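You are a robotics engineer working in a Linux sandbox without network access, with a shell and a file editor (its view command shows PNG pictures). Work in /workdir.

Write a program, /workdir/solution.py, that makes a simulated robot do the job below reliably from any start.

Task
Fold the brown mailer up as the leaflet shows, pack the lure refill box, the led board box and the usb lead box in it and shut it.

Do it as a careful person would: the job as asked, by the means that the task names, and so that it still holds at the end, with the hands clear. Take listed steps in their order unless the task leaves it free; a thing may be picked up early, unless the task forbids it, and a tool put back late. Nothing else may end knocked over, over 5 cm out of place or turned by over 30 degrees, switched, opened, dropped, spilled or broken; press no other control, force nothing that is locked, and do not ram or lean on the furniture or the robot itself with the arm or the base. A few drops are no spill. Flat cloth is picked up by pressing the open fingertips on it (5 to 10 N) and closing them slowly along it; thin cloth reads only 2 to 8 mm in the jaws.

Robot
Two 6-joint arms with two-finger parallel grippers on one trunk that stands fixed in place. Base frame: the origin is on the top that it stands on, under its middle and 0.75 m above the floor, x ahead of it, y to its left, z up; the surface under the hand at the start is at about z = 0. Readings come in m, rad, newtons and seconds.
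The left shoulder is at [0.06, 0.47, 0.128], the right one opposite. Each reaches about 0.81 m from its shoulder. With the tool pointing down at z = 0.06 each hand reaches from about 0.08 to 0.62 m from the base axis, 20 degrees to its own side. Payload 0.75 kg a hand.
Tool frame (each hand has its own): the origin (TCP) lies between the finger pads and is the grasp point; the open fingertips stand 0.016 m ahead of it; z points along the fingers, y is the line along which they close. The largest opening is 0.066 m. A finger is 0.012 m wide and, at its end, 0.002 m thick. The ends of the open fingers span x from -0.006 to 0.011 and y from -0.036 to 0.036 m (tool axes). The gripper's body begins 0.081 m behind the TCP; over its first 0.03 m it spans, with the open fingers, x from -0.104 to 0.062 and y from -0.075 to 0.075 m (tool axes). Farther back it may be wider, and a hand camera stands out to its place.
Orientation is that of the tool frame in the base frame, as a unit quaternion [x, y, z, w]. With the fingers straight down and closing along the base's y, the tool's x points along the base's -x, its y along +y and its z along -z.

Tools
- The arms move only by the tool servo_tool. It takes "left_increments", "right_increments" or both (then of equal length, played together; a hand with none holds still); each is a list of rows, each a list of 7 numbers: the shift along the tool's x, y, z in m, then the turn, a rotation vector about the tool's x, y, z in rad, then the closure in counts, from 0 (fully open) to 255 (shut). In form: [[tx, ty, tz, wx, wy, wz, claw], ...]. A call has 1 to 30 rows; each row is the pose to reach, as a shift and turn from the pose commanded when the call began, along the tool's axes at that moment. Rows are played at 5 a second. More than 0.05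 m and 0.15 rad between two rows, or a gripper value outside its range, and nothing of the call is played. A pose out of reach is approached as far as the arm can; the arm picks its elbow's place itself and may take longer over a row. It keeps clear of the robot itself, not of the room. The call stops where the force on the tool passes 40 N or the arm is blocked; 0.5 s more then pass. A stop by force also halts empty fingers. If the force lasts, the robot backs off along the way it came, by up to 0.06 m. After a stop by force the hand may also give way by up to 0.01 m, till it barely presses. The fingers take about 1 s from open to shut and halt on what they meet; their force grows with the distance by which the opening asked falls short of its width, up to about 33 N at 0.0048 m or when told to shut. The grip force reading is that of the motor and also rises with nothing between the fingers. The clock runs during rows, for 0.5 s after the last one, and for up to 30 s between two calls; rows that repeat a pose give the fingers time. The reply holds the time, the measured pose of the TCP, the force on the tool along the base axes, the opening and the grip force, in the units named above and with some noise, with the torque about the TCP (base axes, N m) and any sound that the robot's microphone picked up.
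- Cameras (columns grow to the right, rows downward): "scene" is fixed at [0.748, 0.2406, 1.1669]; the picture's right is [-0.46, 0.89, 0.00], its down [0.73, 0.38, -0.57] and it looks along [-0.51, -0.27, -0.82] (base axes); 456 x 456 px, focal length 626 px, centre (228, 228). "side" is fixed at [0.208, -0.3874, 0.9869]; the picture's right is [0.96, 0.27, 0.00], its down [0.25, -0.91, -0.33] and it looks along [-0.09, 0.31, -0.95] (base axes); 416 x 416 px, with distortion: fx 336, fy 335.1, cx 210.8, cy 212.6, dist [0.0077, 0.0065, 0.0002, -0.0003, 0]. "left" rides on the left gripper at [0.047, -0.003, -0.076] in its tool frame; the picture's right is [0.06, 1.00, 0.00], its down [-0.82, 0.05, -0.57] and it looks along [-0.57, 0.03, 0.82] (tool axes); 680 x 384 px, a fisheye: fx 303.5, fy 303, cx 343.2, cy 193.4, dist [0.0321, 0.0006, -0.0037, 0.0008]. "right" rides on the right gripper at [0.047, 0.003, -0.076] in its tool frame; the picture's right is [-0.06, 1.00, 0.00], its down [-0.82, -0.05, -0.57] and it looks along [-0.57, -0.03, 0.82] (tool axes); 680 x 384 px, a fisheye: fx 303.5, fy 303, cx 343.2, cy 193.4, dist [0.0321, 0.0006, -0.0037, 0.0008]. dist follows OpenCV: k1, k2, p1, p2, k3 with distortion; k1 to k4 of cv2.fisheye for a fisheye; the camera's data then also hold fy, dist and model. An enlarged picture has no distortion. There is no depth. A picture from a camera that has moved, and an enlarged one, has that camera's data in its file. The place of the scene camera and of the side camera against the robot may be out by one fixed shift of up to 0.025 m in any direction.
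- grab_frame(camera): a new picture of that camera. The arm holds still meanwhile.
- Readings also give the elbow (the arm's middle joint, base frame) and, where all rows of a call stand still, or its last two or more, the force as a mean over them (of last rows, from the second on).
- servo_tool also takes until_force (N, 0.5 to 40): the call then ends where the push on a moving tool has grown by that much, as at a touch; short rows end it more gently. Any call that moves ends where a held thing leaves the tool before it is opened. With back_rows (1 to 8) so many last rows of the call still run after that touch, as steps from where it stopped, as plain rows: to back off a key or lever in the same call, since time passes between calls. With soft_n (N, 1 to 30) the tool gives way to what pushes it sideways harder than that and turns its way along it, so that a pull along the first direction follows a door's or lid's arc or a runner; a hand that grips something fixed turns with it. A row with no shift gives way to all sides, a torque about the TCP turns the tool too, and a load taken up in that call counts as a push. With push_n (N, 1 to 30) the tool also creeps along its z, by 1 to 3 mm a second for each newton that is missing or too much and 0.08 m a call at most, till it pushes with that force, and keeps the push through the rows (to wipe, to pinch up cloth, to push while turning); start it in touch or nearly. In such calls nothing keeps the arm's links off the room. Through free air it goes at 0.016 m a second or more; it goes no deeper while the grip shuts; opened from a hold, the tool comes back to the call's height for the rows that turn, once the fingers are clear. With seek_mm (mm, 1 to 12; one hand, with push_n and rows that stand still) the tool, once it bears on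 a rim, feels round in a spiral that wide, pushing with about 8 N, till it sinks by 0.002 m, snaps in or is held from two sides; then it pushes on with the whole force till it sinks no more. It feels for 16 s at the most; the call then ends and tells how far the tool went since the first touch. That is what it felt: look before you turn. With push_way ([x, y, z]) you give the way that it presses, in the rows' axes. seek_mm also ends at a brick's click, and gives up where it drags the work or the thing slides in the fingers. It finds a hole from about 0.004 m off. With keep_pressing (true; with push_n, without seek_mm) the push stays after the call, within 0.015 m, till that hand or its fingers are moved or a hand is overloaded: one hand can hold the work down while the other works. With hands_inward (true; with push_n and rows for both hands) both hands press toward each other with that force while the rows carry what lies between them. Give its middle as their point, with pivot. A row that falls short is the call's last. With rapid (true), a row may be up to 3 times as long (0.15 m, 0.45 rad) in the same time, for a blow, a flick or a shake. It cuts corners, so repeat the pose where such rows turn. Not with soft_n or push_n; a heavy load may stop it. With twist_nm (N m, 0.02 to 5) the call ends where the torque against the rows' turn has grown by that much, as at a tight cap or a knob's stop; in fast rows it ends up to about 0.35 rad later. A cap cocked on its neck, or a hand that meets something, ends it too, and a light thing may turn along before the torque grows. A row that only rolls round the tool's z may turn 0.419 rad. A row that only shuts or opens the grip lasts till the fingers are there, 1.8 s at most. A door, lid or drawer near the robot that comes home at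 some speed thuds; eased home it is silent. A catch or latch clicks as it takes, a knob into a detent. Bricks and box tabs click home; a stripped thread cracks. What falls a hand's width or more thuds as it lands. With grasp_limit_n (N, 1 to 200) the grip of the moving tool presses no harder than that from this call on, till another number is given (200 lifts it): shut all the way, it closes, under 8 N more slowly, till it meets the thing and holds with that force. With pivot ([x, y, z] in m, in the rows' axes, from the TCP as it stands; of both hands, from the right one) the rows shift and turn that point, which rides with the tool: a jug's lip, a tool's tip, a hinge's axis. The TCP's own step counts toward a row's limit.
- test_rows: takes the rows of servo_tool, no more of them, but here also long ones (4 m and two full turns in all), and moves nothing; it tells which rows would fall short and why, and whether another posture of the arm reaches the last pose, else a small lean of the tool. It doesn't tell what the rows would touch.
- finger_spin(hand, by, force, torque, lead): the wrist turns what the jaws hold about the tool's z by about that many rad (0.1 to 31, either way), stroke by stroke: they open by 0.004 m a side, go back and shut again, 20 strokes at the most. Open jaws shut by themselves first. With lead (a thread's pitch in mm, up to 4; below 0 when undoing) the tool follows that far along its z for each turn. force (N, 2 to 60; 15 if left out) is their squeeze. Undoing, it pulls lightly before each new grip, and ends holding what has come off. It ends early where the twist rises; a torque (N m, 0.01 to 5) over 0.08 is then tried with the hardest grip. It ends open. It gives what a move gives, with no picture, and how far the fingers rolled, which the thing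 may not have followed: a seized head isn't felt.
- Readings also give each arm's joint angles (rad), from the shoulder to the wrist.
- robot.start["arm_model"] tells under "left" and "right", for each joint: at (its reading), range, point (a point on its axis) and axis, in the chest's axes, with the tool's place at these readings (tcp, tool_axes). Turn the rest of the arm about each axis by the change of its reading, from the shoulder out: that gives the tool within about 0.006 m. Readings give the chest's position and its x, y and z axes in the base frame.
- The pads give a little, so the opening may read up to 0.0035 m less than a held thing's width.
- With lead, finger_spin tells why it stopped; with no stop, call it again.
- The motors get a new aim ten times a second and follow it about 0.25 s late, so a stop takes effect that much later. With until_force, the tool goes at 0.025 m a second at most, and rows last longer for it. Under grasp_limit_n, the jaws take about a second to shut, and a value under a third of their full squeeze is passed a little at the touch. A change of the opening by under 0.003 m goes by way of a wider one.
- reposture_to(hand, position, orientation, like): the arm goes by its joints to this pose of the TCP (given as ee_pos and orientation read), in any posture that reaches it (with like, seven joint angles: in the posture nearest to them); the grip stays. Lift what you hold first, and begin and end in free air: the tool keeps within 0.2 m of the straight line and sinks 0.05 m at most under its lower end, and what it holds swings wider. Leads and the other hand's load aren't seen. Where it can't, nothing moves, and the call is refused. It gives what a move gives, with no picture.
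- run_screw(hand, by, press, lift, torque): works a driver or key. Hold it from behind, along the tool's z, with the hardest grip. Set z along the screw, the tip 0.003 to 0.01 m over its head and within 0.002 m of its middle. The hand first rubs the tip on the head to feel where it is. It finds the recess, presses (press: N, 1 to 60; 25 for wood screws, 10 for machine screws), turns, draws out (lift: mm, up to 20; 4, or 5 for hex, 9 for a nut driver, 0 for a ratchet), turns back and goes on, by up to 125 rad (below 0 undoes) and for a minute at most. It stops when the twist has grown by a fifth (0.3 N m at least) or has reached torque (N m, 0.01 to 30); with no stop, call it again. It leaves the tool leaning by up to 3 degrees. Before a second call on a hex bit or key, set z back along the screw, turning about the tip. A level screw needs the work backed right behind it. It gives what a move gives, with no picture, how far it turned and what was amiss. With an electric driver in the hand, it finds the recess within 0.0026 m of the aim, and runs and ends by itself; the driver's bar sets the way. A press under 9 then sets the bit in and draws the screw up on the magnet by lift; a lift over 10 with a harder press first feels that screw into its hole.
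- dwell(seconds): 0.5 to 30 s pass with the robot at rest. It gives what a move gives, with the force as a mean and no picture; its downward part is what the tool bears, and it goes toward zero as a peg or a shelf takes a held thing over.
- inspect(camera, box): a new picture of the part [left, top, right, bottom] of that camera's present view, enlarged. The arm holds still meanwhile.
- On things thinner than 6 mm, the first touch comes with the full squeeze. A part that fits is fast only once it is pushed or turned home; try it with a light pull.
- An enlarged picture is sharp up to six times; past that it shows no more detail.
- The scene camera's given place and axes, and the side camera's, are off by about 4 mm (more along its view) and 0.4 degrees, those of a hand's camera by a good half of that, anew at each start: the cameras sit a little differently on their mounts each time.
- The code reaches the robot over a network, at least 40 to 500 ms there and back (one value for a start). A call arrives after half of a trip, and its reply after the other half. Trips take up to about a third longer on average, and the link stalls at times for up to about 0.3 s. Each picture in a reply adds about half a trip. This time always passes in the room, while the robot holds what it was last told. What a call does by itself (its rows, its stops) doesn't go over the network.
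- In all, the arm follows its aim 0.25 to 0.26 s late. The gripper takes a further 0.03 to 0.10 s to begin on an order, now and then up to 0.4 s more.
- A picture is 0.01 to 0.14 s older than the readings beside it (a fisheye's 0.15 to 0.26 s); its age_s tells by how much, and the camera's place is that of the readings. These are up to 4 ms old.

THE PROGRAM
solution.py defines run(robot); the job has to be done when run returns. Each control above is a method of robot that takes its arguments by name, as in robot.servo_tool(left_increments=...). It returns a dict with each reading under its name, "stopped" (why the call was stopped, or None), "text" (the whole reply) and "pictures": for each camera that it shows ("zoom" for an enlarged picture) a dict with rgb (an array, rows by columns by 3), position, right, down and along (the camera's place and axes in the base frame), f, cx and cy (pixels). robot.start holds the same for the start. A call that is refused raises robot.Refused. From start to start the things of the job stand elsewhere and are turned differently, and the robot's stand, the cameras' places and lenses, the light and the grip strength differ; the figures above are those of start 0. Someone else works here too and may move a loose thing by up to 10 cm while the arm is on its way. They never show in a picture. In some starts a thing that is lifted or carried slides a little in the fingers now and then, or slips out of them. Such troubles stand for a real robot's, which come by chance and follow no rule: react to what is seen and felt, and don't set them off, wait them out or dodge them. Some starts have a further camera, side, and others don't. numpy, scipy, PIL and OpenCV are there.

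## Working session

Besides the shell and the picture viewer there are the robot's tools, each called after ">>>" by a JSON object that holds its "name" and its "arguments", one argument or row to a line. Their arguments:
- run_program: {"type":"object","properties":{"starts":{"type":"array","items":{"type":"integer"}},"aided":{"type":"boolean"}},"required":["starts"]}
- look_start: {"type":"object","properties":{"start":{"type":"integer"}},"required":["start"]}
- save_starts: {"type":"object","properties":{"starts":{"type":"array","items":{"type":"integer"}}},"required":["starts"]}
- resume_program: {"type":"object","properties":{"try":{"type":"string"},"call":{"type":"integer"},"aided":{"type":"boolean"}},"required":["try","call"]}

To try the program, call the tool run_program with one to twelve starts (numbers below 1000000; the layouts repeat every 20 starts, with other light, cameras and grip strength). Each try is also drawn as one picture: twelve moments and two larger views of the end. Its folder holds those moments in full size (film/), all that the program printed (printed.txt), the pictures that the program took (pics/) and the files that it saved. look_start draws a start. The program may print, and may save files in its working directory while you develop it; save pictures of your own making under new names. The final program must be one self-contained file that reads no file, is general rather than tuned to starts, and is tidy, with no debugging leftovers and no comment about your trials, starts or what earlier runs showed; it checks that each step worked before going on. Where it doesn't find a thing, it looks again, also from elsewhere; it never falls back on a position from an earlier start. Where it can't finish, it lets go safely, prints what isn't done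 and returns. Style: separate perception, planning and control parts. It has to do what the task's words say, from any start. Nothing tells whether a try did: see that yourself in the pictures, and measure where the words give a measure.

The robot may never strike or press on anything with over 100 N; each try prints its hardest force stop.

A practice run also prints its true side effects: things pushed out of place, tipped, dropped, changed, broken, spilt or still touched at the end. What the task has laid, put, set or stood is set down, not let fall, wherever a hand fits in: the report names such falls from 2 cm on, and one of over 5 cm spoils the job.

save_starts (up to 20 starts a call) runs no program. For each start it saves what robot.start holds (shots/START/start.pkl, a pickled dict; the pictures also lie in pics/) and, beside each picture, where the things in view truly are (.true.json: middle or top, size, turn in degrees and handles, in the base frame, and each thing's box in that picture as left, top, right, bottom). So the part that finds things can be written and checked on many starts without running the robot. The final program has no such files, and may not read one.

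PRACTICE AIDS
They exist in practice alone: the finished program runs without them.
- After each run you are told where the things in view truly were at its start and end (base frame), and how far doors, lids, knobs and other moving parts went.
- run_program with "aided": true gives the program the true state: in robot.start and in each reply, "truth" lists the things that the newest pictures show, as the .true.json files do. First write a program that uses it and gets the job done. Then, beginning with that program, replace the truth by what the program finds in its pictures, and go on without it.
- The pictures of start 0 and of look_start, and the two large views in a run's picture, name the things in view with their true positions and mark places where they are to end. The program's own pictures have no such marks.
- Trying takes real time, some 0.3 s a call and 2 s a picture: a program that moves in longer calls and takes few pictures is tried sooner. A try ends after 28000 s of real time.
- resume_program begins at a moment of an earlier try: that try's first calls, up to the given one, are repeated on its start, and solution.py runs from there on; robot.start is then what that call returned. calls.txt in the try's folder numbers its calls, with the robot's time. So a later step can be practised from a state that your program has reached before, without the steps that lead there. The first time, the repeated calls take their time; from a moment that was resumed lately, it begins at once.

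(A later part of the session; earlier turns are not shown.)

>>> {"name": "run_program", "arguments": {
  "starts": [8,4],
  "aided": true
}}

```text
start 8: the program ran to its end; ended at 422 s after 202 calls; force stops 0; side effects: none; picture: runs/038_start8/film.png
truly, at the start (base frame, m): brown mailer middle [0.206, -0.016, 0.002], turned -109.0 degrees; lure refill box middle [0.133, -0.321, 0.02], turned -94.0 degrees; brown mailer inside top [0.21, -0.018, 0.003], turned -109.0 degrees; led board box middle [0.221, -0.322, 0.02], turned -91.0 degrees; usb lead box middle [0.309, -0.322, 0.021], turned -87.0 degrees; spares board middle [0.221, -0.322, 0.006], turned -91.0 degrees; brown mailer right lid wing middle [0.338, -0.172, 0.002], turned to 0.0 degrees (shut 90.0, open 0.0); brown mailer right back ear middle [0.251, -0.153, 0.002], turned to 0.0 degrees (shut 90.0, open 0.0); brown mailer right inner wall middle [0.143, -0.2, 0.002], turned to 0.0 degrees (shut 90.0, open 0.0); brown mailer left inner wall middle [0.269, 0.167, 0.002], turned to 0.0 degrees (shut 90.0, open 0.0); brown mailer right wall top middle [0.154, -0.168, 0.002], turned to 0.0 degrees (shut 90.0, open 0.0); brown mailer right outer wall middle [0.166, -0.135, 0.002], turned to -0.0 degrees (shut 90.0, open 0.0); brown mailer left wall top middle [0.258, 0.135, 0.002], turned to 0.0 degrees (shut 90.0, open 0.0); brown mailer lid middle [0.371, -0.073, 0.002], turned to -0.0 degrees (shut 90.0, open 0.0); brown mailer tuck flap middle [0.449, -0.099, 0.002], turned to -0.0 degrees (shut 90.0, open 0.0); brown mailer back wall middle [0.29, -0.045, 0.002], turned to -0.0 degrees (shut 90.0, open 0.0)
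truly, at the end (base frame, m): brown mailer middle [0.214, -0.009, 0.027], turned -77.0 degrees; lure refill box middle [0.139, -0.336, 0.02], turned -96.0 degrees; brown mailer inside top [0.218, -0.008, 0.027], turned -77.0 degrees; led board box middle [0.227, -0.34, 0.02], turned -92.0 degrees; usb lead box middle [0.315, -0.341, 0.021], turned -87.0 degrees; brown mailer right front ear middle [0.197, -0.131, 0.081], turned to -1.4 degrees (shut 90.0, open 0.0); spares board middle [0.227, -0.34, 0.006], turned -92.0 degrees; brown mailer right inner wall middle [0.257, -0.198, 0.028], turned to 1.0 degrees (shut 90.0, open 0.0); brown mailer right wall top middle [0.249, -0.165, 0.027], turned to 0.9 degrees (shut 90.0, open 0.0); brown mailer right outer wall middle [0.241, -0.131, 0.027], turned to 0.1 degrees (shut 90.0, open 0.0); brown mailer front wall middle [0.172, -0.018, 0.082], turned to 78.5 degrees (shut 90.0, open 0.0); brown mailer left inner wall middle [0.172, 0.181, 0.027], turned to -0.0 degrees (shut 90.0, open 0.0)
truly, parts that move: brown mailer right lid wing turns from 90 (shut) to 0 (open) degrees: 0 at the start, 0 to 1.2 on the way, 1.2 at the end; brown mailer right back ear turns from 90 (shut) to 0 (open) degrees: 0 at the start, 0 to 0.5 on the way, 0.5 at the end; brown mailer right inner wall turns from 90 (shut) to 0 (open) degrees: 0 at the start, -0.2 to 5.1 on the way, 1 at the end; brown mailer left inner wall turns from 90 (shut) to 0 (open) degrees: 0 at the start, -0.1 to 0.1 on the way, -0 at the end; brown mailer right wall top turns from 90 (shut) to 0 (open) degrees: 0 at the start, -0.4 to 6.4 on the way, 0.9 at the end; brown mailer right outer wall turns from 90 (shut) to 0 (open) degrees: -0 at the start, -2.1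 to 5.4 on the way, 0.1 at the end; brown mailer left wall top turns from 90 (shut) to 0 (open) degrees: 0 at the start, -0.1 to 0.1 on the way, -0.1 at the end; brown mailer lid turns from 90 (shut) to 0 (open) degrees: -0 at the start, -0 to 9.6 on the way, 0.2 at the end

start 4: the program ran to its end; ended at 279 s after 176 calls; force stops 0; side effects: none; picture: runs/038_start4/film.png
truly, at the start (base frame, m): brown mailer middle [0.269, -0.15, 0.002], turned 112.0 degrees; lure refill box middle [0.355, 0.206, 0.02], turned 37.0 degrees; brown mailer inside top [0.265, -0.152, 0.003], turned 112.0 degrees; led board box middle [0.298, 0.272, 0.02], turned 40.0 degrees; usb lead box middle [0.241, 0.339, 0.021], turned 44.0 degrees; brown mailer front wall middle [0.35, -0.117, 0.002], turned to 0.0 degrees (shut 90.0, open 0.0); brown mailer right front ear middle [0.305, -0.011, 0.002], turned to -0.0 degrees (shut 90.0, open 0.0); brown mailer right outer wall middle [0.221, -0.035, 0.002], turned to -0.0 degrees (shut 90.0, open 0.0); brown mailer right wall top middle [0.208, -0.002, 0.002], turned to 0.0 degrees (shut 90.0, open 0.0); brown mailer left front ear middle [0.392, -0.224, 0.002], turned to -0.0 degrees (shut 90.0, open 0.0); brown mailer right inner wall middle [0.195, 0.029, 0.002], turned to 0.0 degrees (shut 90.0, open 0.0); brown mailer right back ear middle [0.145, -0.077, 0.002], turned to 0.0 degrees (shut 90.0, open 0.0); brown mailer back wall middle [0.187, -0.184, 0.002], turned to -0.0 degrees (shut 90.0, open 0.0); brown mailer left outer wall middle [0.316, -0.266, 0.002], turned to -0.0 degrees (shut 90.0, open 0.0); brown mailer left wall top middle [0.329, -0.298, 0.002], turned to 0.0 degrees (shut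 90.0, open 0.0); spares board middle [0.298, 0.272, 0.006], turned 40.0 degrees
truly, at the end (base frame, m): brown mailer middle [0.146, -0.218, 0.002], turned 104.0 degrees; lure refill box middle [0.355, 0.206, 0.02], turned 37.0 degrees; brown mailer inside top [0.142, -0.219, 0.003], turned 104.0 degrees; led board box middle [0.298, 0.272, 0.02], turned 40.0 degrees; usb lead box middle [0.241, 0.339, 0.021], turned 44.0 degrees; brown mailer left back ear middle [0.09, -0.35, 0.002], turned to 0.4 degrees (shut 90.0, open 0.0); brown mailer left outer wall middle [0.176, -0.339, 0.002], turned to 0.0 degrees (shut 90.0, open 0.0); brown mailer left wall top middle [0.185, -0.373, 0.002], turned to 0.1 degrees (shut 90.0, open 0.0); brown mailer left front ear middle [0.253, -0.309, 0.018], turned to -0.2 degrees (shut 90.0, open 0.0); brown mailer back wall middle [0.061, -0.239, 0.002], turned to 0.1 degrees (shut 90.0, open 0.0); brown mailer left lid wing middle [0.002, -0.362, 0.002], turned to 0.3 degrees (shut 90.0, open 0.0); brown mailer left inner wall middle [0.193, -0.406, 0.002], turned to 0.2 degrees (shut 90.0, open 0.0); brown mailer front wall middle [0.226, -0.198, 0.018], turned to 32.8 degrees (shut 90.0, open 0.0); brown mailer lid middle [-0.023, -0.26, 0.002], turned to -0.1 degrees (shut 90.0, open 0.0); spares board middle [0.298, 0.272, 0.006], turned 40.0 degrees; brown mailer right back ear middle [0.034, -0.127, 0.002], turned to 0.4 degrees (shut 90.0, open 0.0)
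truly, parts that move: brown mailer front wall turns from 90 (shut) to 0 (open) degrees: 0 at the start, -0.5 to 63.3 on the way, 32.8 at the end; brown mailer right front ear turns from 90 (shut) to 0 (open) degrees: -0 at the start, -0 to 0.6 on the way, 0.3 at the end; brown mailer right outer wall turns from 90 (shut) to 0 (open) degrees: -0 at the start, -0.1 to 1 on the way, -0.1 at the end; brown mailer right wall top turns from 90 (shut) to 0 (open) degrees: 0 at the start, -0.1 to 0.2 on the way, 0 at the end; brown mailer left front ear turns from 90 (shut) to 0 (open) degrees: -0 at the start, -0.2 to 0.1 on the way, -0.2 at the end; brown mailer right inner wall turns from 90 (shut) to 0 (open) degrees: 0 at the start, -0.1 to 0.2 on the way, 0.1 at the end; brown mailer right back ear turns from 90 (shut) to 0 (open) degrees: 0 at the start, 0 to 0.5 on the way, 0.4 at the end; brown mailer back wall turns from 90 (shut) to 0 (open) degrees: -0 at the start, -0.5 to 3 on the way, 0.1 at the end
```

```bash
cd /workdir; for s in 8 4; do echo "#### $s"; grep -A400 PROBE runs/038_start$s/out.txt | sed '/== probed/q' | grep -v glance | cut -c1-150; done
```

```text
#### 8
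PROBE front {'G': 13, 'drag': 0, 'press': 15, 'aside': 0, 'lean': 2.0} 0.36
   grip  t25.3 op60.0 g6 A 2.0,1.8 Bz -0.6  Fz 21.0
   g     t26.5 op58.1 g12 A 0.6,2.1 Bz 1.7 ang 1.9 edge 2.1 Fz 12.0
   r6    t28.3 op58.1 g12 A 0.2,2.4 Bz 5.5 ang 5.4 edge 5.9 Fz 12.0
   r11   t30.1 op58.1 g12 A -0.2,2.7 Bz 10.7 ang 10.1 edge 11.0 Fz 12.0
   dwell t33.4 op58.0 g12 A -0.4,2.9 Bz 10.8 ang 10.2 edge 11.2 Fz 12.0
PROBE front {'G': 20, 'drag': 0, 'press': 22, 'aside': 0, 'lean': 2.0} 0.36
   grip  t49.1 op64.1 g4 A 1.8,0.9 Bz -1.1  Fz 28.0
   g     t50.4 op61.1 g18 A 1.0,1.6 Bz 0.8 ang 1.2 edge 1.3 Fz 16.0
   r6    t52.1 op61.1 g19 A 0.1,1.6 Bz 4.6 ang 4.8 edge 5.3 Fz 16.0
   r11   t54.3 op60.1 g19 A 0.3,2.2 Bz 10.0 ang 9.8 edge 10.7 Fz 18.0
   dwell t57.7 op60.1 g19 A -0.1,2.1 Bz 10.1 ang 9.8 edge 10.7 Fz 17.0
PROBE front {'G': 9, 'drag': 0, 'press': 15, 'aside': 0, 'lean': 2.0} 0.37
   grip  t73.1 op60.6 g6 A 1.9,1.7 Bz -0.7  Fz 24.0
   g     t74.4 op60.5 g9 A 1.4,1.8 Bz 1.3 ang 1.9 edge 2.1 Fz 11.0
   r6    t76.2 op60.6 g9 A 0.6,2.0 Bz 5.5 ang 5.5 edge 6.0 Fz 12.0
   r11   t77.9 op60.7 g9 A 0.1,2.3 Bz 10.5 ang 10.1 edge 11.0 Fz 12.0
   dwell t81.2 op60.7 g9 A -0.1,2.3 Bz 10.6 ang 10.2 edge 11.2 Fz 12.0
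PROBE front {'G': 13, 'drag': 4, 'press': 15, 'aside': 0, 'lean': 2.0} 0.39
   grip  t96.8 op62.2 g5 A 1.2,1.4 Bz -0.9  Fz 23.0
   g     t98.0 op60.3 g12 A -15.2,2.0 Bz 0.1 ang 0.8 edge 0.9 Fz 11.0
   r6    t99.8 op60.7 g11 A -15.7,1.8 Bz 4.1 ang 4.5 edge 4.9 Fz 12.0
   r11   t101.6 op60.7 g11 A -15.7,2.0 Bz 9.3 ang 9.3 edge 10.2 Fz 12.0
   dwell t104.9 op60.7 g11 A -16.1,2.1 Bz 9.4 ang 9.3 edge 10.2 Fz 11.0
  [61] NO sh0.19 mv [-0.6  2.9 -1.6] FW~90
nohover
  [66] NO sh0.23 mv [ 0.4 -2.4 -1.3] LFE~90
PROBE front {'G': 16, 'drag': 0, 'press': 20, 'aside': 16, 'lean': 2.0} -0.18
   grip  t123.9 op55.3 g2 A 2.5,4.4 Bz 2.6  Fz 27.0
   g     t125.1 op55.3 g1 A 2.2,3.4 Bz 3.0 ang -0.2 edge -0.2 Fz 11.0
   r6    t126.8 op53.6 g0 A 2.6,2.8 Bz 5.3 ang 0.1 edge 0.1 Fz 16.0
   r11   t128.6 op53.9 g0 A 2.0,2.9 Bz 9.8 ang 0.1 edge 0.1 Fz 18.0
   dwell t131.9 op53.3 g0 A 2.1,2.9 Bz 9.9 ang 0.1 edge 0.1 Fz 17.0
== probed call 83 t=135 cpu=7 |  | [235, -30, 2] -113 t0
#### 4
PROBE front {'G': 13, 'drag': 0, 'press': 15, 'aside': 0, 'lean': 2.0} 0.46
   grip  t23.3 op65.3 g6 A -8.0,2.0 Bz -0.2  Fz 26.0
   g     t24.5 op63.4 g9 A -7.2,2.2 Bz 2.1 ang 2.1 edge 2.3 Fz 10.0
   r6    t26.1 op54.7 g0 A -6.2,2.4 Bz 5.6 ang 0.0 edge 0.0 Fz 10.0
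   r11   t27.8 op53.3 g0 A -6.4,2.5 Bz 9.9 ang 0.0 edge 0.0 Fz 11.0
   dwell t31.0 op52.8 g0 A -6.3,2.6 Bz 10.0 ang 0.0 edge 0.0 Fz 10.0
PROBE front {'G': 20, 'drag': 0, 'press': 22, 'aside': 0, 'lean': 2.0} 0.45
   grip  t46.2 op65.6 g7 A -8.1,2.2 Bz -0.1  Fz 35.0
   g     t47.5 op61.2 g6 A -7.4,2.1 Bz 2.0 ang 2.4 edge 2.6 Fz 21.0
   r6    t49.1 op58.2 g12 A -6.9,2.7 Bz 5.8 ang 5.2 edge 5.7 Fz 14.0
   r11   t51.2 op56.2 g0 A -11.6,2.5 Bz 10.0 ang 0.1 edge 0.1 Fz 15.0
   dwell t54.4 op53.0 g0 A -12.0,2.5 Bz 9.4 ang 0.1 edge 0.1 Fz 15.0
PROBE front {'G': 9, 'drag': 0, 'press': 15, 'aside': 0, 'lean': 2.0} 0.47
   grip  t69.7 op65.5 g7 A -8.1,2.3 Bz 0.0  Fz 25.0
   g     t71.5 op65.1 g8 A -9.1,2.4 Bz 2.1 ang 2.2 edge 2.4 Fz 9.0
   r6    t73.7 op64.7 g7 A -10.7,2.6 Bz 6.5 ang 6.1 edge 6.7 Fz 10.0
   r11   t75.3 op64.4 g7 A -11.4,2.6 Bz 11.3 ang 10.6 edge 11.6 Fz 9.0
   dwell t78.6 op64.3 g8 A -11.8,2.5 Bz 11.4 ang 10.6 edge 11.6 Fz 10.0
PROBE front {'G': 13, 'drag': 4, 'press': 15, 'aside': 0, 'lean': 2.0} 0.49
   grip  t93.6 op65.2 g7 A -7.6,2.2 Bz -0.4  Fz 25.0
   g     t94.9 op60.5 g10 A -13.4,2.5 Bz 0.9 ang 1.1 edge 1.2 Fz 10.0
   r6    t96.5 op59.9 g11 A -14.0,2.3 Bz 4.7 ang 4.6 edge 5.1 Fz 10.0
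   r11   t98.2 op59.9 g11 A -15.8,2.8 Bz 9.9 ang 9.3 edge 10.2 Fz 10.0
   dwell t101.5 op59.9 g11 A -16.4,2.8 Bz 10.0 ang 9.2 edge 10.1 Fz 10.0
  [61] NO sh0.11 mv [0.6 0.  0.2] FW~90 RFE~90 RIW~90
nohover
PROBE front {'G': 16, 'drag': 0, 'press': 20, 'aside': 16, 'lean': 2.0} 0.45
   grip  t120.6 op65.3 g7 A -8.7,3.7 Bz 1.5  Fz 29.0
   g     t121.9 op56.4 g10 A -5.3,4.3 Bz 4.2 ang 1.9 edge 2.1 Fz 15.0
   r6    t123.7 op55.5 g5 A -6.0,4.5 Bz 7.8 ang 5.3 edge 5.8 Fz 13.0
   r11   t125.3 op52.7 g0 A -8.1,3.9 Bz 10.8 ang 0.0 edge 0.0 Fz 13.0
   dwell t128.4 op52.7 g0 A -8.3,3.9 Bz 10.8 ang 0.0 edge 0.0 Fz 13.0
== probed call 80 t=131 cpu=5 |  | [225, -169, 2] 111 t0
```

```bash
cd /workdir; for s in 8 4; do echo "#### $s"; sed -n '/\[61\] NO/,/PROBE/p' runs/038_start$s/out.txt | cut -c1-150; sed -n '/== probed/,$p' runs/038_start$s/out.txt | grep -v "^  File\|^    [a-z~^]* *[~^]\|^    [a-rt-z]" | cut -c1-170; done
```

```text
#### 8
  [61] NO sh0.19 mv [-0.6  2.9 -1.6] FW~90
  [64] glance sh0.98 mv [ 1.4 11.3 -2.5]
nohover
  [66] NO sh0.23 mv [ 0.4 -2.4 -1.3] LFE~90
  [69] glance sh0.87 mv [ 0.7 -1.1  0. ] LFE~90
PROBE front {'G': 16, 'drag': 0, 'press': 20, 'aside': 16, 'lean': 2.0} -0.18
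== probed call 83 t=135 cpu=7 |  | [235, -30, 2] -113 t0
 plan ('lift', 'front') 0.0 R:alo=30,asi=0,fli=1 0s
  [85] glance sh0.98 mv [ 2.6 -0.5 -0.3]
[88] grip r tip [-28.  -63.9   1.8] err [ 3.5 16.  -2.5] F [-6. -5.  7.] op 60.8
[89] fold r tip [-28.2 -51.5  21.7] err [ 3.4 16.6 -7.7] F [11.  4. 21.] op 52.5
    snap 90 |  | [257, -40, 2] -115 t0
  [93] glance sh0.76 mv [-1.5 15.5 -1.8] FW~1
==  call 93 t=157 cpu=7 |  | [256, -37, 2] -115 t0
 plan ('lift', 'front') 0.0 R:alo=30,asi=0,fli=1 0s
  [95] glance sh1.00 mv [-0.3  6.6  0.1]
[98] grip r tip [-28.5 -65.5   1.5] err [ 3.  14.4 -2.8] F [-9. -8. 10.] op 61.9
[99] fold r tip [-28.1 -55.   22.3] err [ 3.5 13.2 -7.2] F [10.  2. 22.] op 52.2
    snap 100 | FW=4 | [275, -45, 2] -117 t0
  [103] glance sh0.94 mv [-2.5 18.3 -2.8] FW~1
== FW=4 call 103 t=181 cpu=8 | FW=5 | [274, -43, 2] -117 t0
 plan ('lift', 'front') 0.0 R:alo=-30,asi=0,fli=1 0s
  [105] glance sh0.95 mv [ 0.4  0.7 -0.2]
[108] grip r tip [ 31.7 -68.4   2.2] err [ 3.4 11.5 -2.1] F [-6. -8.  8.] op 64.4
[109] fold r tip [ 32.  -58.8  25.4] err [ 3.5  9.3 -4. ] F [10. -0. 22.] op 59.5
    snap 110 | FW=55 | [290, -55, 2] -119 t0
  [113] glance sh0.93 mv [ 0.2 18.  -1.6] FW~1
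== FW=24 call 113 t=205 cpu=8 | FW=25 | [290, -54, 2] -119 t0
 plan ('lift', 'front') 0.0 R:alo=-30,asi=0,fli=1 0s
  [115] glance sh0.98 mv [ 2.1  1.9 -0.1]
[118] grip r tip [ 30.9 -78.2   1.6] err [ 2.6  4.5 -1.4] F [-4. -2. 11.] op 44.0
   TEXT 119 ['stopped in row 6 (right hand): the held thing left the tool; the commanded pose is now the measured one']
[119] fold STOPPED r tip [ 32.  -76.6   8.9] err [0. 0. 0.] F [-1. -0.  7.] op 42.7
    snap 120 | FW=59 | [291, -55, 2] -119 t0
  [123] NO sh0.14 mv [2.3 2.3 0. ] FW~90 LFE~90 LLW~90 LOW~90 LIW~90 RFE~90 RIW~90
  [127] seen sh0.72 mv [17.7  8.9  2.2] BAD ROW=9/3 FW~1 RBE~90
== FW=28 ROW=9 RIW=-3 call 127 t=224 cpu=12 | BW=4? FW=39? ROW=3 RWT=2 | [292, -75, 3] -117 t1
 plan ('lift', 'front') 0.0 R:alo=-30,asi=0,fli=1 0s
  [129] glance sh0.96 mv [1.1 2.2 0.1] BAD ROW=9/3
[132] grip r tip [ 29.6 -75.5   1.5] err [ 1.2  5.8 -1.5] F [-8. -1. 10.] op 41.4
[133] fold r tip [ 30.8 -66.4  18. ] err [ 2.3  4.7 -6.6] F [10. -4. 18.] op 38.6
    snap 134 | FW=96 RFE=-6 RIW=2 ROW=5 RWT=2 | [292, -77, 2] -116 t0
  [137] glance sh0.78 mv [-2.4  0.8  0.3] BAD ROW=9/4 RIW=-3/2 FW~1
== FW=48 ROW=9 RIW=-3 call 137 t=245 cpu=12 | FW=50 RIW=2 ROW=4 RWT=3 | [294, -76, 2] -117 t0
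 plan ('lift', 'front') 0.0 R:alo=-30,asi=0,fli=1 0s
  [139] glance sh0.75 mv [ 3.5  1.1 -0. ] BAD ROW=9/4 RIW=-3/2
[142] grip r tip [ 29.1 -67.1   1.8] err [ 0.8  5.9 -1.2] F [-9.  1.  7.] op 23.8
[143] fold r tip [ 30.1 -55.    3.1] err [ 1.6  0.8 -1.7] F [11. -9. 20.] op 2.3
    snap 144 | FW=126 RFE=-5 RIW=4 ROW=4 RWT=5 | [294, -77, 2] -116 t0
  [147] glance sh0.90 mv [-3.3  2.  -0.1] BAD ROW=8/2 RIW=-3/2 FW~1
== FW=67 ROW=8 RIW=-3 call 147 t=266 cpu=13 | FW=68 RIW=2 ROW=2 RWT=2 | [297, -77, 3] -117 t1
 plan ('overfold', 'front') 0.0 R:alo=-45,asi=0,fli=1 0s
  [149] glance sh0.80 mv [1.3 2.1 0.1] BAD ROW=8/2 RIW=-3/2
[152] fold r tip [ 46.4 -33.1   8.3] err [ 2.8 -0.7 -0.2] F [10. -7. 19.] op 21.4
    snap 153 | FW=138 LFE=-6 RFE=-6 RIW=3 ROW=4 RWT=4 | [299, -79, 2] -117 t0
  [157] glance sh0.89 mv [-0.8  5.  -0.2] BAD ROW=8/2 RIW=-3/2 FW~1
== FW=82 ROW=8 RIW=-3 call 157 t=296 cpu=14 | FW=82 RFE=-2 RIW=2 ROW=2 RWT=3 | [302, -78, 3] -117 t1
 slide R:alo=40,asi=0,fli=1 [ 300.6  -85.2 -117. ] -> [220.6  -5.2 -77. ] 6
  [159] glance sh0.87 mv [-1.4 -1.1 -0.2] BAD ROW=8/2
[161] grip r tip [-40.7 -61.   41.5] err [ 0.9  1.2 -2.6] F [1. 0. 2.] op 2.0
  [165] glance sh0.86 mv [-2.8  0.5 -0.6] BAD ROW=4/0 FW~1
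 plan ('lift', 'back') 0.67 L:azi=135,lea=52,rol=315,fol=0 R:alo=30,asi=0,fli=1 6s
  [169] glance sh0.91 mv [ 1.3  0.1 -0. ] BAD ROW=4/0
[171] grip r tip [-31.1 -62.7  42.9] err [ 0.5  0.7 -1. ] F [ 5. -1.  0.] op 2.2
[172] rock r tip [-21.5 -61.5  91.6] err [ 0.2  1.9 -0.8] F [-6.  2. -0.] op 2.2
[174] down r tip [-32.5 -65.8  43.7] err [-0.8 -2.3 -0.3] F [ 7. -4.  0.] op 2.0
[176] fold l tip [-90.8  94.9 126.6] err [-1.2  2.  -4.4] F [ 3.  5. -1.] op 0.0
    snap 177 | BW=65 FW=82 LLW=6 L=10 RIW=2? | [208, -9, 2] -78 t0
  [182] NO sh0.27 mv [ 1.9 -8.3 -4. ] BAD BW=0/26 FW~90 BW~1 L~90 TF~90 LBE~90 LLW~90 LIW~90
  [202] seen sh0.47 mv [  9.5 -16.5   0. ] BAD FW=89/78 BW=0/26 FW~90 BW~0 LFE~90 LOW~90 LIW~90 RFE~90 ROW~90 RIW~90
Traceback (most recent call last):
dev.Trouble: the mailer cannot be made out

#### 4
  [61] NO sh0.11 mv [0.6 0.  0.2] FW~90 RFE~90 RIW~90
  [64] glance sh0.97 mv [ 0.3 16.1  0.3]
nohover
  [66] glance sh0.99 mv [ 0.4  0.8 -0.1]
PROBE front {'G': 16, 'drag': 0, 'press': 20, 'aside': 16, 'lean': 2.0} 0.45
== probed call 80 t=131 cpu=5 |  | [225, -169, 2] 111 t0
 plan ('lift', 'front') 0.3 R:alo=-62,asi=0,fli=-1 0s
  [82] glance sh0.96 mv [-0.1 -0.1  0. ]
[85] grip r tip [ 60.7 -66.1   1.9] err [-2.8 13.7 -2.4] F [ 3. -9. 10.] op 63.1
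[86] fold r tip [ 60.6 -58.3  23.9] err [-3.1  9.9 -5.7] F [-3.  4. 24.] op 56.1
    snap 87 | FW=4 | [207, -178, 2] 110 t0
  [90] glance sh0.98 mv [-0.1 18.2 -1. ] FW~1
== FW=3 call 90 t=153 cpu=5 | FW=4 | [208, -177, 2] 110 t0
 plan ('lift', 'front') 0.33 R:alo=-62,asi=0,fli=-1 0s
  [92] glance sh0.96 mv [0.3 0.7 0. ]
[95] grip r tip [ 60.4 -67.5   1.9] err [-3.  12.2 -2.4] F [ 3. -9. 10.] op 63.1
[96] fold r tip [ 58.9 -58.9  22.3] err [-4.8  9.3 -7.2] F [-2.  3. 21.] op 51.5
    snap 97 | FW=6 | [189, -186, 7] 110 t6
  [100] glance sh0.98 mv [ 1.4 19.5 -0.5] FW~1
== FW=7 call 100 t=172 cpu=6 | FW=8 | [188, -183, 2] 110 t0
 plan ('lift', 'front') 0.37 R:alo=-62,asi=0,fli=-1 0s
  [102] glance sh1.00 mv [ 0.1  1.2 -0.3]
[105] grip r tip [ 61.5 -86.7   2.1] err [-2.2  1.9 -0.9] F [ 5. -7.  8.] op 60.5
[106] fold r tip [ 59.7 -71.4  27.8] err [-4.   5.6  0.5] F [-4.  1. 28.] op 56.6
    snap 107 | FW=58 | [183, -185, 2] 108 t0
  [110] glance sh0.90 mv [-0.1  3.2 -0.2] FW~1
== FW=27 call 110 t=188 cpu=7 | FW=28 | [184, -184, 2] 109 t0
 plan ('lift', 'front') 0.4 R:alo=-30,asi=-16,fli=-1 0s
  [112] glance sh0.91 mv [-0.3  1.3 -0.3]
[115] grip r tip [ 31.6 -76.8   2.8] err [-0.2  5.1 -1.3] F [ 0. -3. 10.] op 39.9
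   TEXT 116 ['stopped in row 1 (right hand): the held thing left the tool; the commanded pose is now the measured one']
[116] fold STOPPED r tip [ 31.2 -76.2   4. ] err [0. 0. 0.] F [-3.  3.  0.] op 41.8
    snap 117 | FW=46 | [183, -183, 2] 109 t0
  [120] glance sh0.88 mv [3.9 7.4 1.2] FW~1
== FW=28 call 120 t=201 cpu=7 | FW=28 | [176, -183, 2] 110 t0
 plan ('lift', 'front') 0.9 R:alo=-30,asi=0,fli=-1 0s
  [122] glance sh0.98 mv [-0.4  0.  -0.2]
[125] grip r tip [ 31.2 -78.3   2. ] err [-0.6  3.4 -1. ] F [ 2. -3. 10.] op 42.7
   TEXT 126 ['stopped in row 7 (right hand): the held thing left the tool; the commanded pose is now the measured one']
[126] fold STOPPED r tip [ 28.9 -72.1  10.6] err [0. 0. 0.] F [-3.  3.  0.] op 40.5
    snap 127 | FW=63 | [174, -185, 2] 110 t1
  [130] NO sh0.14 mv [ 2.1 12.7  0.4] BAD FW=41/37 FW~90 LFE~90 LIW~90 RFE~90 RBE~90 RLW~90 ROW~90 RIW~90
  [134] seen sh0.91 mv [-3.6 18.9 -0.6] FW~1
== FW=32 call 134 t=219 cpu=9 | FW=32 | [160, -191, 2] 109 t0
 plan ('lift', 'front') 0.97 R:alo=-30,asi=0,fli=-1 0s
  [136] glance sh0.98 mv [ 0.9 -0.2 -0.2]
[139] grip r tip [ 30.6 -78.3   2.4] err [-1.1  2.1 -0.6] F [ 1. -1. 13.] op 43.0
   TEXT 140 ['stopped in row 5 (right hand): the held thing left the tool; the commanded pose is now the measured one']
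[140] fold STOPPED r tip [ 29.9 -73.9   9. ] err [0. 0. 0.] F [-4.  2.  1.] op 37.8
    snap 141 | FW=61 | [158, -191, 2] 109 t0
  [144] NO sh0.12 mv [1.2 7.7 0.4] FW~90 LFE~90 LOW~90 LIW~90 RFE~90 ROW~90 RIW~90
  [148] seen sh0.90 mv [-12.2  10.8  -2.6] FW~1
== FW=31 call 148 t=239 cpu=10 | FW=32 | [153, -205, 2] 107 t0
 plan ('lift', 'front') 1.06 R:alo=-30,asi=0,fli=-1 0s
  [150] glance sh0.96 mv [ 0.9  0.1 -0.3]
[153] grip r tip [ 31.  -75.1   2. ] err [-0.7  5.2 -1. ] F [ 4. -2. 11.] op 36.7
   TEXT 154 ['stopped in row 3 (right hand): the held thing left the tool; the commanded pose is now the measured one']
[154] fold STOPPED r tip [ 29.7 -73.8   5.7] err [0. 0. 0.] F [-3.  3. -0.] op 40.7
    snap 155 | FW=51 | [151, -206, 2] 106 t0
  [158] NO sh0.20 mv [-6.3  8.5 -1.1] BAD FW=43/36 FW~90 LFE~90 LIW~90 RFE~90 RBE~90 ROW~90 RIW~90
  [162] seen sh0.85 mv [-8.3  6.9 -1.8] FW~1
== FW=31 call 162 t=259 cpu=11 | FW=33 | [148, -215, 2] 104 t0
 plan ('lift', 'front') 1.12 R:alo=-30,asi=0,fli=-1 0s
  [164] glance sh0.98 mv [-0.1  0.7 -0.4]
[167] grip r tip [ 32.  -76.1   2. ] err [ 0.4  4.3 -1. ] F [ 3. -1. 11.] op 37.7
   TEXT 168 ['stopped in row 1 (right hand): the held thing left the tool; the commanded pose is now the measured one']
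[168] fold STOPPED r tip [ 30.9 -75.2   2.7] err [0. 0. 0.] F [-2.  2.  2.] op 38.6
    snap 169 | FW=49 | [148, -215, 2] 104 t0
  [172] NO sh0.27 mv [-8.8  6.1 -0.8] BAD FW=42/35 FW~90 LFE~90 RFE~90 ROW~90 RIW~90
  [176] seen sh0.86 mv [-2.4  2.1 -0.1] FW~1
== FW=32 call 176 t=278 cpu=13 | FW=33 | [146, -218, 2] 104 t0
Traceback (most recent call last):
dev.Trouble: dev: stuck
```

```bash
cd /workdir; grep -n "^def \|^class " src/d_vision.py; sed -n '/^def outline_in/,/^class Calibration/p' src/d_vision.py
```

```text
7:class View:
80:def make_edges(spacing=5.0):
104:def first_hit(frames, eye, targets):
120:def outline_in(view, frames):
148:def find_steps(view, outline, reach):
169:class Fit(namedtuple("Fit", "x covariance met due")):
181:def fit_outline(views, unpack, spread, reaches, start):
223:def agreement(views, mailer, cameras, blur):
236:def fit_best(views, unpack, spread, starts, reach, enough=lambda fit: fit.share > 0.85):
249:def likely_starts(views, unpack, spread, count, reach):
256:class Sight(namedtuple("Sight", "mailer share doubts")):
261:def measure(views, expected, before):
302:def find_tips(view, mount):
316:class Calibration:
388:def contrast(view, pattern, places):
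400:def place_grid(xs, ys, degrees):
405:def best_place(views, pattern_for, places, stride, swivel):
419:def rim_spots(half, gap, height, count):
426:def beyond_blank(xy):
430:def find_blank(views):
438:def relocate(views, mailer):
454:def find_board(views, blank):
466:def find_leaflet(views, blank):
482:def find_parcel(views, parcel, near, reach, support):
def outline_in(view, frames):
    """The edge points that should show in this view: against the surroundings (bare) or against other card.

    Gives their panels, their places in the blank, their pixels, the outward normals in the picture,
    and weights that tell how surely each would be seen.
    """
    T = np.array([frames[name] for name in NAMES])
    R, eye = T[EDGES.panel, :3, :3], view.pose[:3, 3]
    points = np.einsum("nij,nj->ni", R, EDGES.point) + T[EDGES.panel, :3, 3]
    outward, normal = np.einsum("nij,nj->ni", R, EDGES.outward), R[:, :, 2]
    tangent = np.cross(outward, normal)
    away = unit(np.cross(tangent, points - eye))
    away *= np.sign(np.sum(away * outward, 1))[:, None]
    rim = np.sign(np.sum(away * normal, 1))[:, None] * CARD / 2
    points = points + rim * normal
    own, beside, beyond = first_hit(frames, eye, np.vstack([points + gap * away for gap in (-5, 0.8, 4)]))[0].reshape(3, -1)
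    faces = scaled(np.sign(np.sum((eye - T[:, :3, 3]) * T[:, :3, 2], 1)), T[:, :3, 2])
    bare = (beside < 0) & (beyond < 0)
    shaded = (own == EDGES.panel) & (beyond >= 0) & (np.sum(faces[own] * faces[beyond], 1) < 0.8)
    pixels = view.project(points)
    along = view.project(points + tangent) - pixels
    weight = np.where(bare, 1, np.where(EDGES.crease, 0.15, 0.5)) * np.clip(np.linalg.norm(along, axis=1), 0.2, 1.5)
    across = unit(np.column_stack([along[:, 1], -along[:, 0]]))
    across *= np.sign(np.sum(across * (view.project(points + away) - pixels), 1))[:, None]
    keep = (bare | shaded) & (view.sample(view.usable, pixels[None])[0] > 0)
    return Outline(*(part[keep] for part in (EDGES.panel, EDGES.point + rim * Z, pixels, across, bare, weight)))


def find_steps(view, outline, reach):
    """Along each normal, the offset and height of the likeliest step: off the card, or to card of another shade."""
    offsets = np.arange(-reach - 3, reach + 3.1, 0.5)
    line = outline.pixels[:, None] + offsets[:, None] * outline.across[:, None]
    brown, light = (ndimage.gaussian_filter1d(view.sample(layer, line, np.nan), 2.0, axis=1, order=1) * 6.5
                    for layer in (view.brown, view.light))
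    step = np.where(outline.bare[:, None], -brown, 0.7 * np.abs(light) - np.abs(brown))
    clear = ndimage.minimum_filter1d(view.sample(view.usable, line), 9, axis=1) > 0
    step = np.where(clear & np.isfinite(step), step, 0)[:, 5:-5]
    offsets = offsets[5:-5]
    peak = np.zeros_like(step, bool)
    peak[:, 1:-1] = (step[:, 1:-1] >= step[:, :-2]) & (step[:, 1:-1] > step[:, 2:])
    peak[:, 1:-1] &= (step[:, :-2] > 0) & (step[:, 2:] > 0)
    best = np.argmax(np.where(peak, np.minimum(step, 0.25), 0) * np.exp(-0.5 * (offsets / reach) ** 2), 1)
    best = np.clip(best, 1, len(offsets) - 2)
    rows = np.arange(len(best))
    before, at, after = step[rows, best - 1], step[rows, best], step[rows, best + 1]
    fine = 0.25 * (before - after) / np.minimum(before - 2 * at + after, -1e-9)
    return offsets[best] + np.clip(fine, -0.25, 0.25), np.where(peak[rows, best], at, 0)


class Fit(namedtuple("Fit", "x covariance met due")):
    """Parameters and their covariance; for each panel, how much of its edges was met and how much was due."""

    @property
    def share(self):
        return self.met.sum() / max(self.due.sum(), 1)

    @property
    def merit(self):
        return self.met.sum() - 0.5 * self.due.sum()


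def fit_outline(views, unpack, spread, reaches, start):
    """Find the parameters for which the mailer's edges lie on those in the views.

    unpack turns parameters into a Mailer and one camera pose per view; spread is their prior deviation from zero.
    """
    x = start.copy()

    def misses(params):
        mailer, cameras = unpack(params)
        T = np.array(list(mailer.frames().values()))
        return np.concatenate([
            np.sum((view.project(np.einsum("nij,nj->ni", T[seen.panel, :3, :3], seen.flat) + T[seen.panel, :3, 3], camera)
                    - seen.pixels) * seen.across, 1) / (slack * np.where(seen.bare, 1, 1.8))
            for view, camera, seen, slack in zip(views, cameras, matches, slacks)])

    for reach in reaches:
        mailer, cameras = unpack(x)
        frames, matches, due = mailer.frames(), [], []
        for view, camera in zip(views, cameras):
            view.pose = camera
            outline = outline_in(view, frames)
            offset, height = find_steps(view, outline, reach) if len(outline.panel) else (np.zeros(0),) * 2
            seen = outline._replace(pixels=outline.pixels + offset[:, None] * outline.across)
            matches.append(Outline(*(part[height > 0.06] for part in seen)))
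            due.append(outline)
        slacks = [max(1, 0.7 * view.focal[0] / np.linalg.norm(view.pose[:3, 3] - mailer.place[:3, 3])) for view in views]
        miss = misses(x)
        J = np.column_stack([(misses(x + d) - miss) / 1e-3 for d in np.diag(1e-3 * spread)])
        step = np.zeros(len(x))
        for scale in np.geomspace(reach, max(reach / 4, 0.8), 5):
            weight = 1 / (1 + ((miss + J @ step) / scale) ** 2) ** 2 / max(reach / 3, 1.0) ** 2
            information = J.T @ (weight[:, None] * J) + np.eye(len(x))
            step = -np.linalg.solve(information, J.T @ (weight * miss) + x / spread)
        x = x + step * spread

    def tally(outlines, counted):
        panels, weights = np.hstack([(outline.panel, outline.weight) for outline in outlines])
        return np.bincount(panels.astype(int), weights * counted, len(NAMES))

    return Fit(x, np.linalg.inv(information) * np.outer(spread, spread), tally(matches, np.abs(miss + J @ step) < 1.5), tally(due, 1))


def agreement(views, mailer, cameras, blur):
    """A quick measure of how well the mailer's silhouette parts card from other things, to within so many pixels."""
    frames, total = mailer.frames(), 0
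    for view, camera in zip(views, cameras):
        view.pose = camera
        outline = outline_in(view, frames)
        if outline.bare.any():
            sides = (outline.pixels[:, None] + blur * vec(-0.8, -0.3, 0.3, 0.8)[:, None] * outline.across[:, None])[outline.bare]
            steps = view.sample(view.brown, sides) @ vec(1, 1, -1, -1) / 2
            total += np.sum((np.clip(steps, -0.25, 0.25) - 0.03) * view.sample(view.usable, sides).min(1))
    return total


def fit_best(views, unpack, spread, starts, reach, enough=lambda fit: fit.share > 0.85):
    """The best of fit_outline from these starts; ends early with one that is good enough."""
    best = None
    for start in starts:
        fit = fit_outline(views, unpack, spread, [*np.geomspace(reach, 3, 5), 2.5], start)
        best = fit if best is None or fit.merit > best.merit + 3 else best
        if enough(best):
            break
    for view, camera in zip(views, unpack(best.x)[1]):
        view.pose = camera
    return best


def likely_starts(views, unpack, spread, count, reach):
    """Zero, and then the likeliest few of many draws from the prior."""
    yield 0 * spread
    draws = np.random.default_rng(0).normal(0, spread, (count, len(spread)))
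    yield from sorted(draws, key=lambda x: -agreement(views, *unpack(x), reach))[:3]


class Sight(namedtuple("Sight", "mailer share doubts")):
    def doubtful(self, creases):
        return [name for name in creases if self.doubts[name] > 9]


def measure(views, expected, before):
    """Fit the mailer's place and folds to the views; it is as expected, as it was before, or somewhere between.

    The doubts tell for each crease by how many degrees its angle may be off.
    """
    angles, earlier = (vec(*(mailer.folds[name] for name in CREASES)) for mailer in (expected, before))
    back = inverse(expected.place) @ before.place
    change = np.concatenate([back[:2, 3], [heading(back)], earlier - angles, np.zeros(2 * len(views))])
    spread = np.concatenate([[5, 5, 0.03], 0.003 + 0.02 * np.minimum(10 * np.abs(angles), 1 + np.abs(angles)), np.full(2 * len(views), 0.002)])
    spread += np.minimum(0.3 * np.abs(change), 3 * spread + 0.2)
    cameras, cuts = [view.pose for view in views], [3, 3 + len(CREASES)]

    def unpack(x):
        shift, bends, pans = np.split(x, cuts)
        return (Mailer(expected.place @ planar(*shift), zip(CREASES, angles + bends)),
                [camera @ pose(turn([*pan, 0])) for camera, pan in zip(cameras, pans.reshape(-1, 2))])

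    def missed(fit):
        return (fit.met < 0.45 * fit.due - 4)[1:]

    def search(starts):
        return fit_best(views, unpack, spread, starts, 18, lambda fit: fit.share > 0.75 and not missed(fit).any())

    fit = search([share * change for share in (0, 0.4, 1)[:3 if change.any() else 1]])
    for crease in np.flatnonzero(missed(fit))[:2] if fit.share > 0.6 else ():
        spread[3 + crease] = 0.4
        fit = search([fit.x + rad(angle) * np.eye(len(spread))[3 + crease] for angle in (0, 20, -20, 42, -42)])
    deviations = np.degrees(np.sqrt(np.split(np.diag(fit.covariance), cuts)[1]))
    mailer = unpack(fit.x)[0]
    mailer = mailer.folded({name: 0.0 for name, angle in mailer.folds.items() if abs(angle) < rad(2.5)})
    return Sight(mailer, fit.share, dict(zip(CREASES, np.where(missed(fit), 90, 3 * deviations))))


# ---- Calibration of arms and cameras against the flat blank ----

Sighting = namedtuple("Sighting", "source read_q read_pose relative weights")
TIP_CORNERS = np.array([(7.6, -33.3, TIP), (7.6, 33.3, TIP)])
FIXED_SPREAD = vec(12, 12, 12, .006, .006, .006)
SIGHTING_NOISE = vec(.4, .4, .4, .0012, .0012, .0012)


def find_tips(view, mount):
    """The pixels of the far corners of the open fingertips in a hand camera's view."""
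    found = []
    for expected, inward in zip(view.project(TIP_CORNERS, mount), (1, -1)):
        window = expected + np.stack(np.meshgrid(*[np.arange(-22, 22, 0.25)] * 2), -1)
        grey = view.sample(view.rgb.mean(2), window)
        finger = np.percentile(grey, 6)
        level = min((finger + np.percentile(grey, 65)) / 2, 1.5 * finger + 15)
        _, regions = cv2.connectedComponents((grey < level).astype(np.uint8))
        dark = window[regions == np.bincount(regions[grey <= finger]).argmax()]
        found.append(dark[np.argsort(dark @ vec(inward, -1))[-6:]].mean(0))
    return np.array(found)


class Calibration:
```

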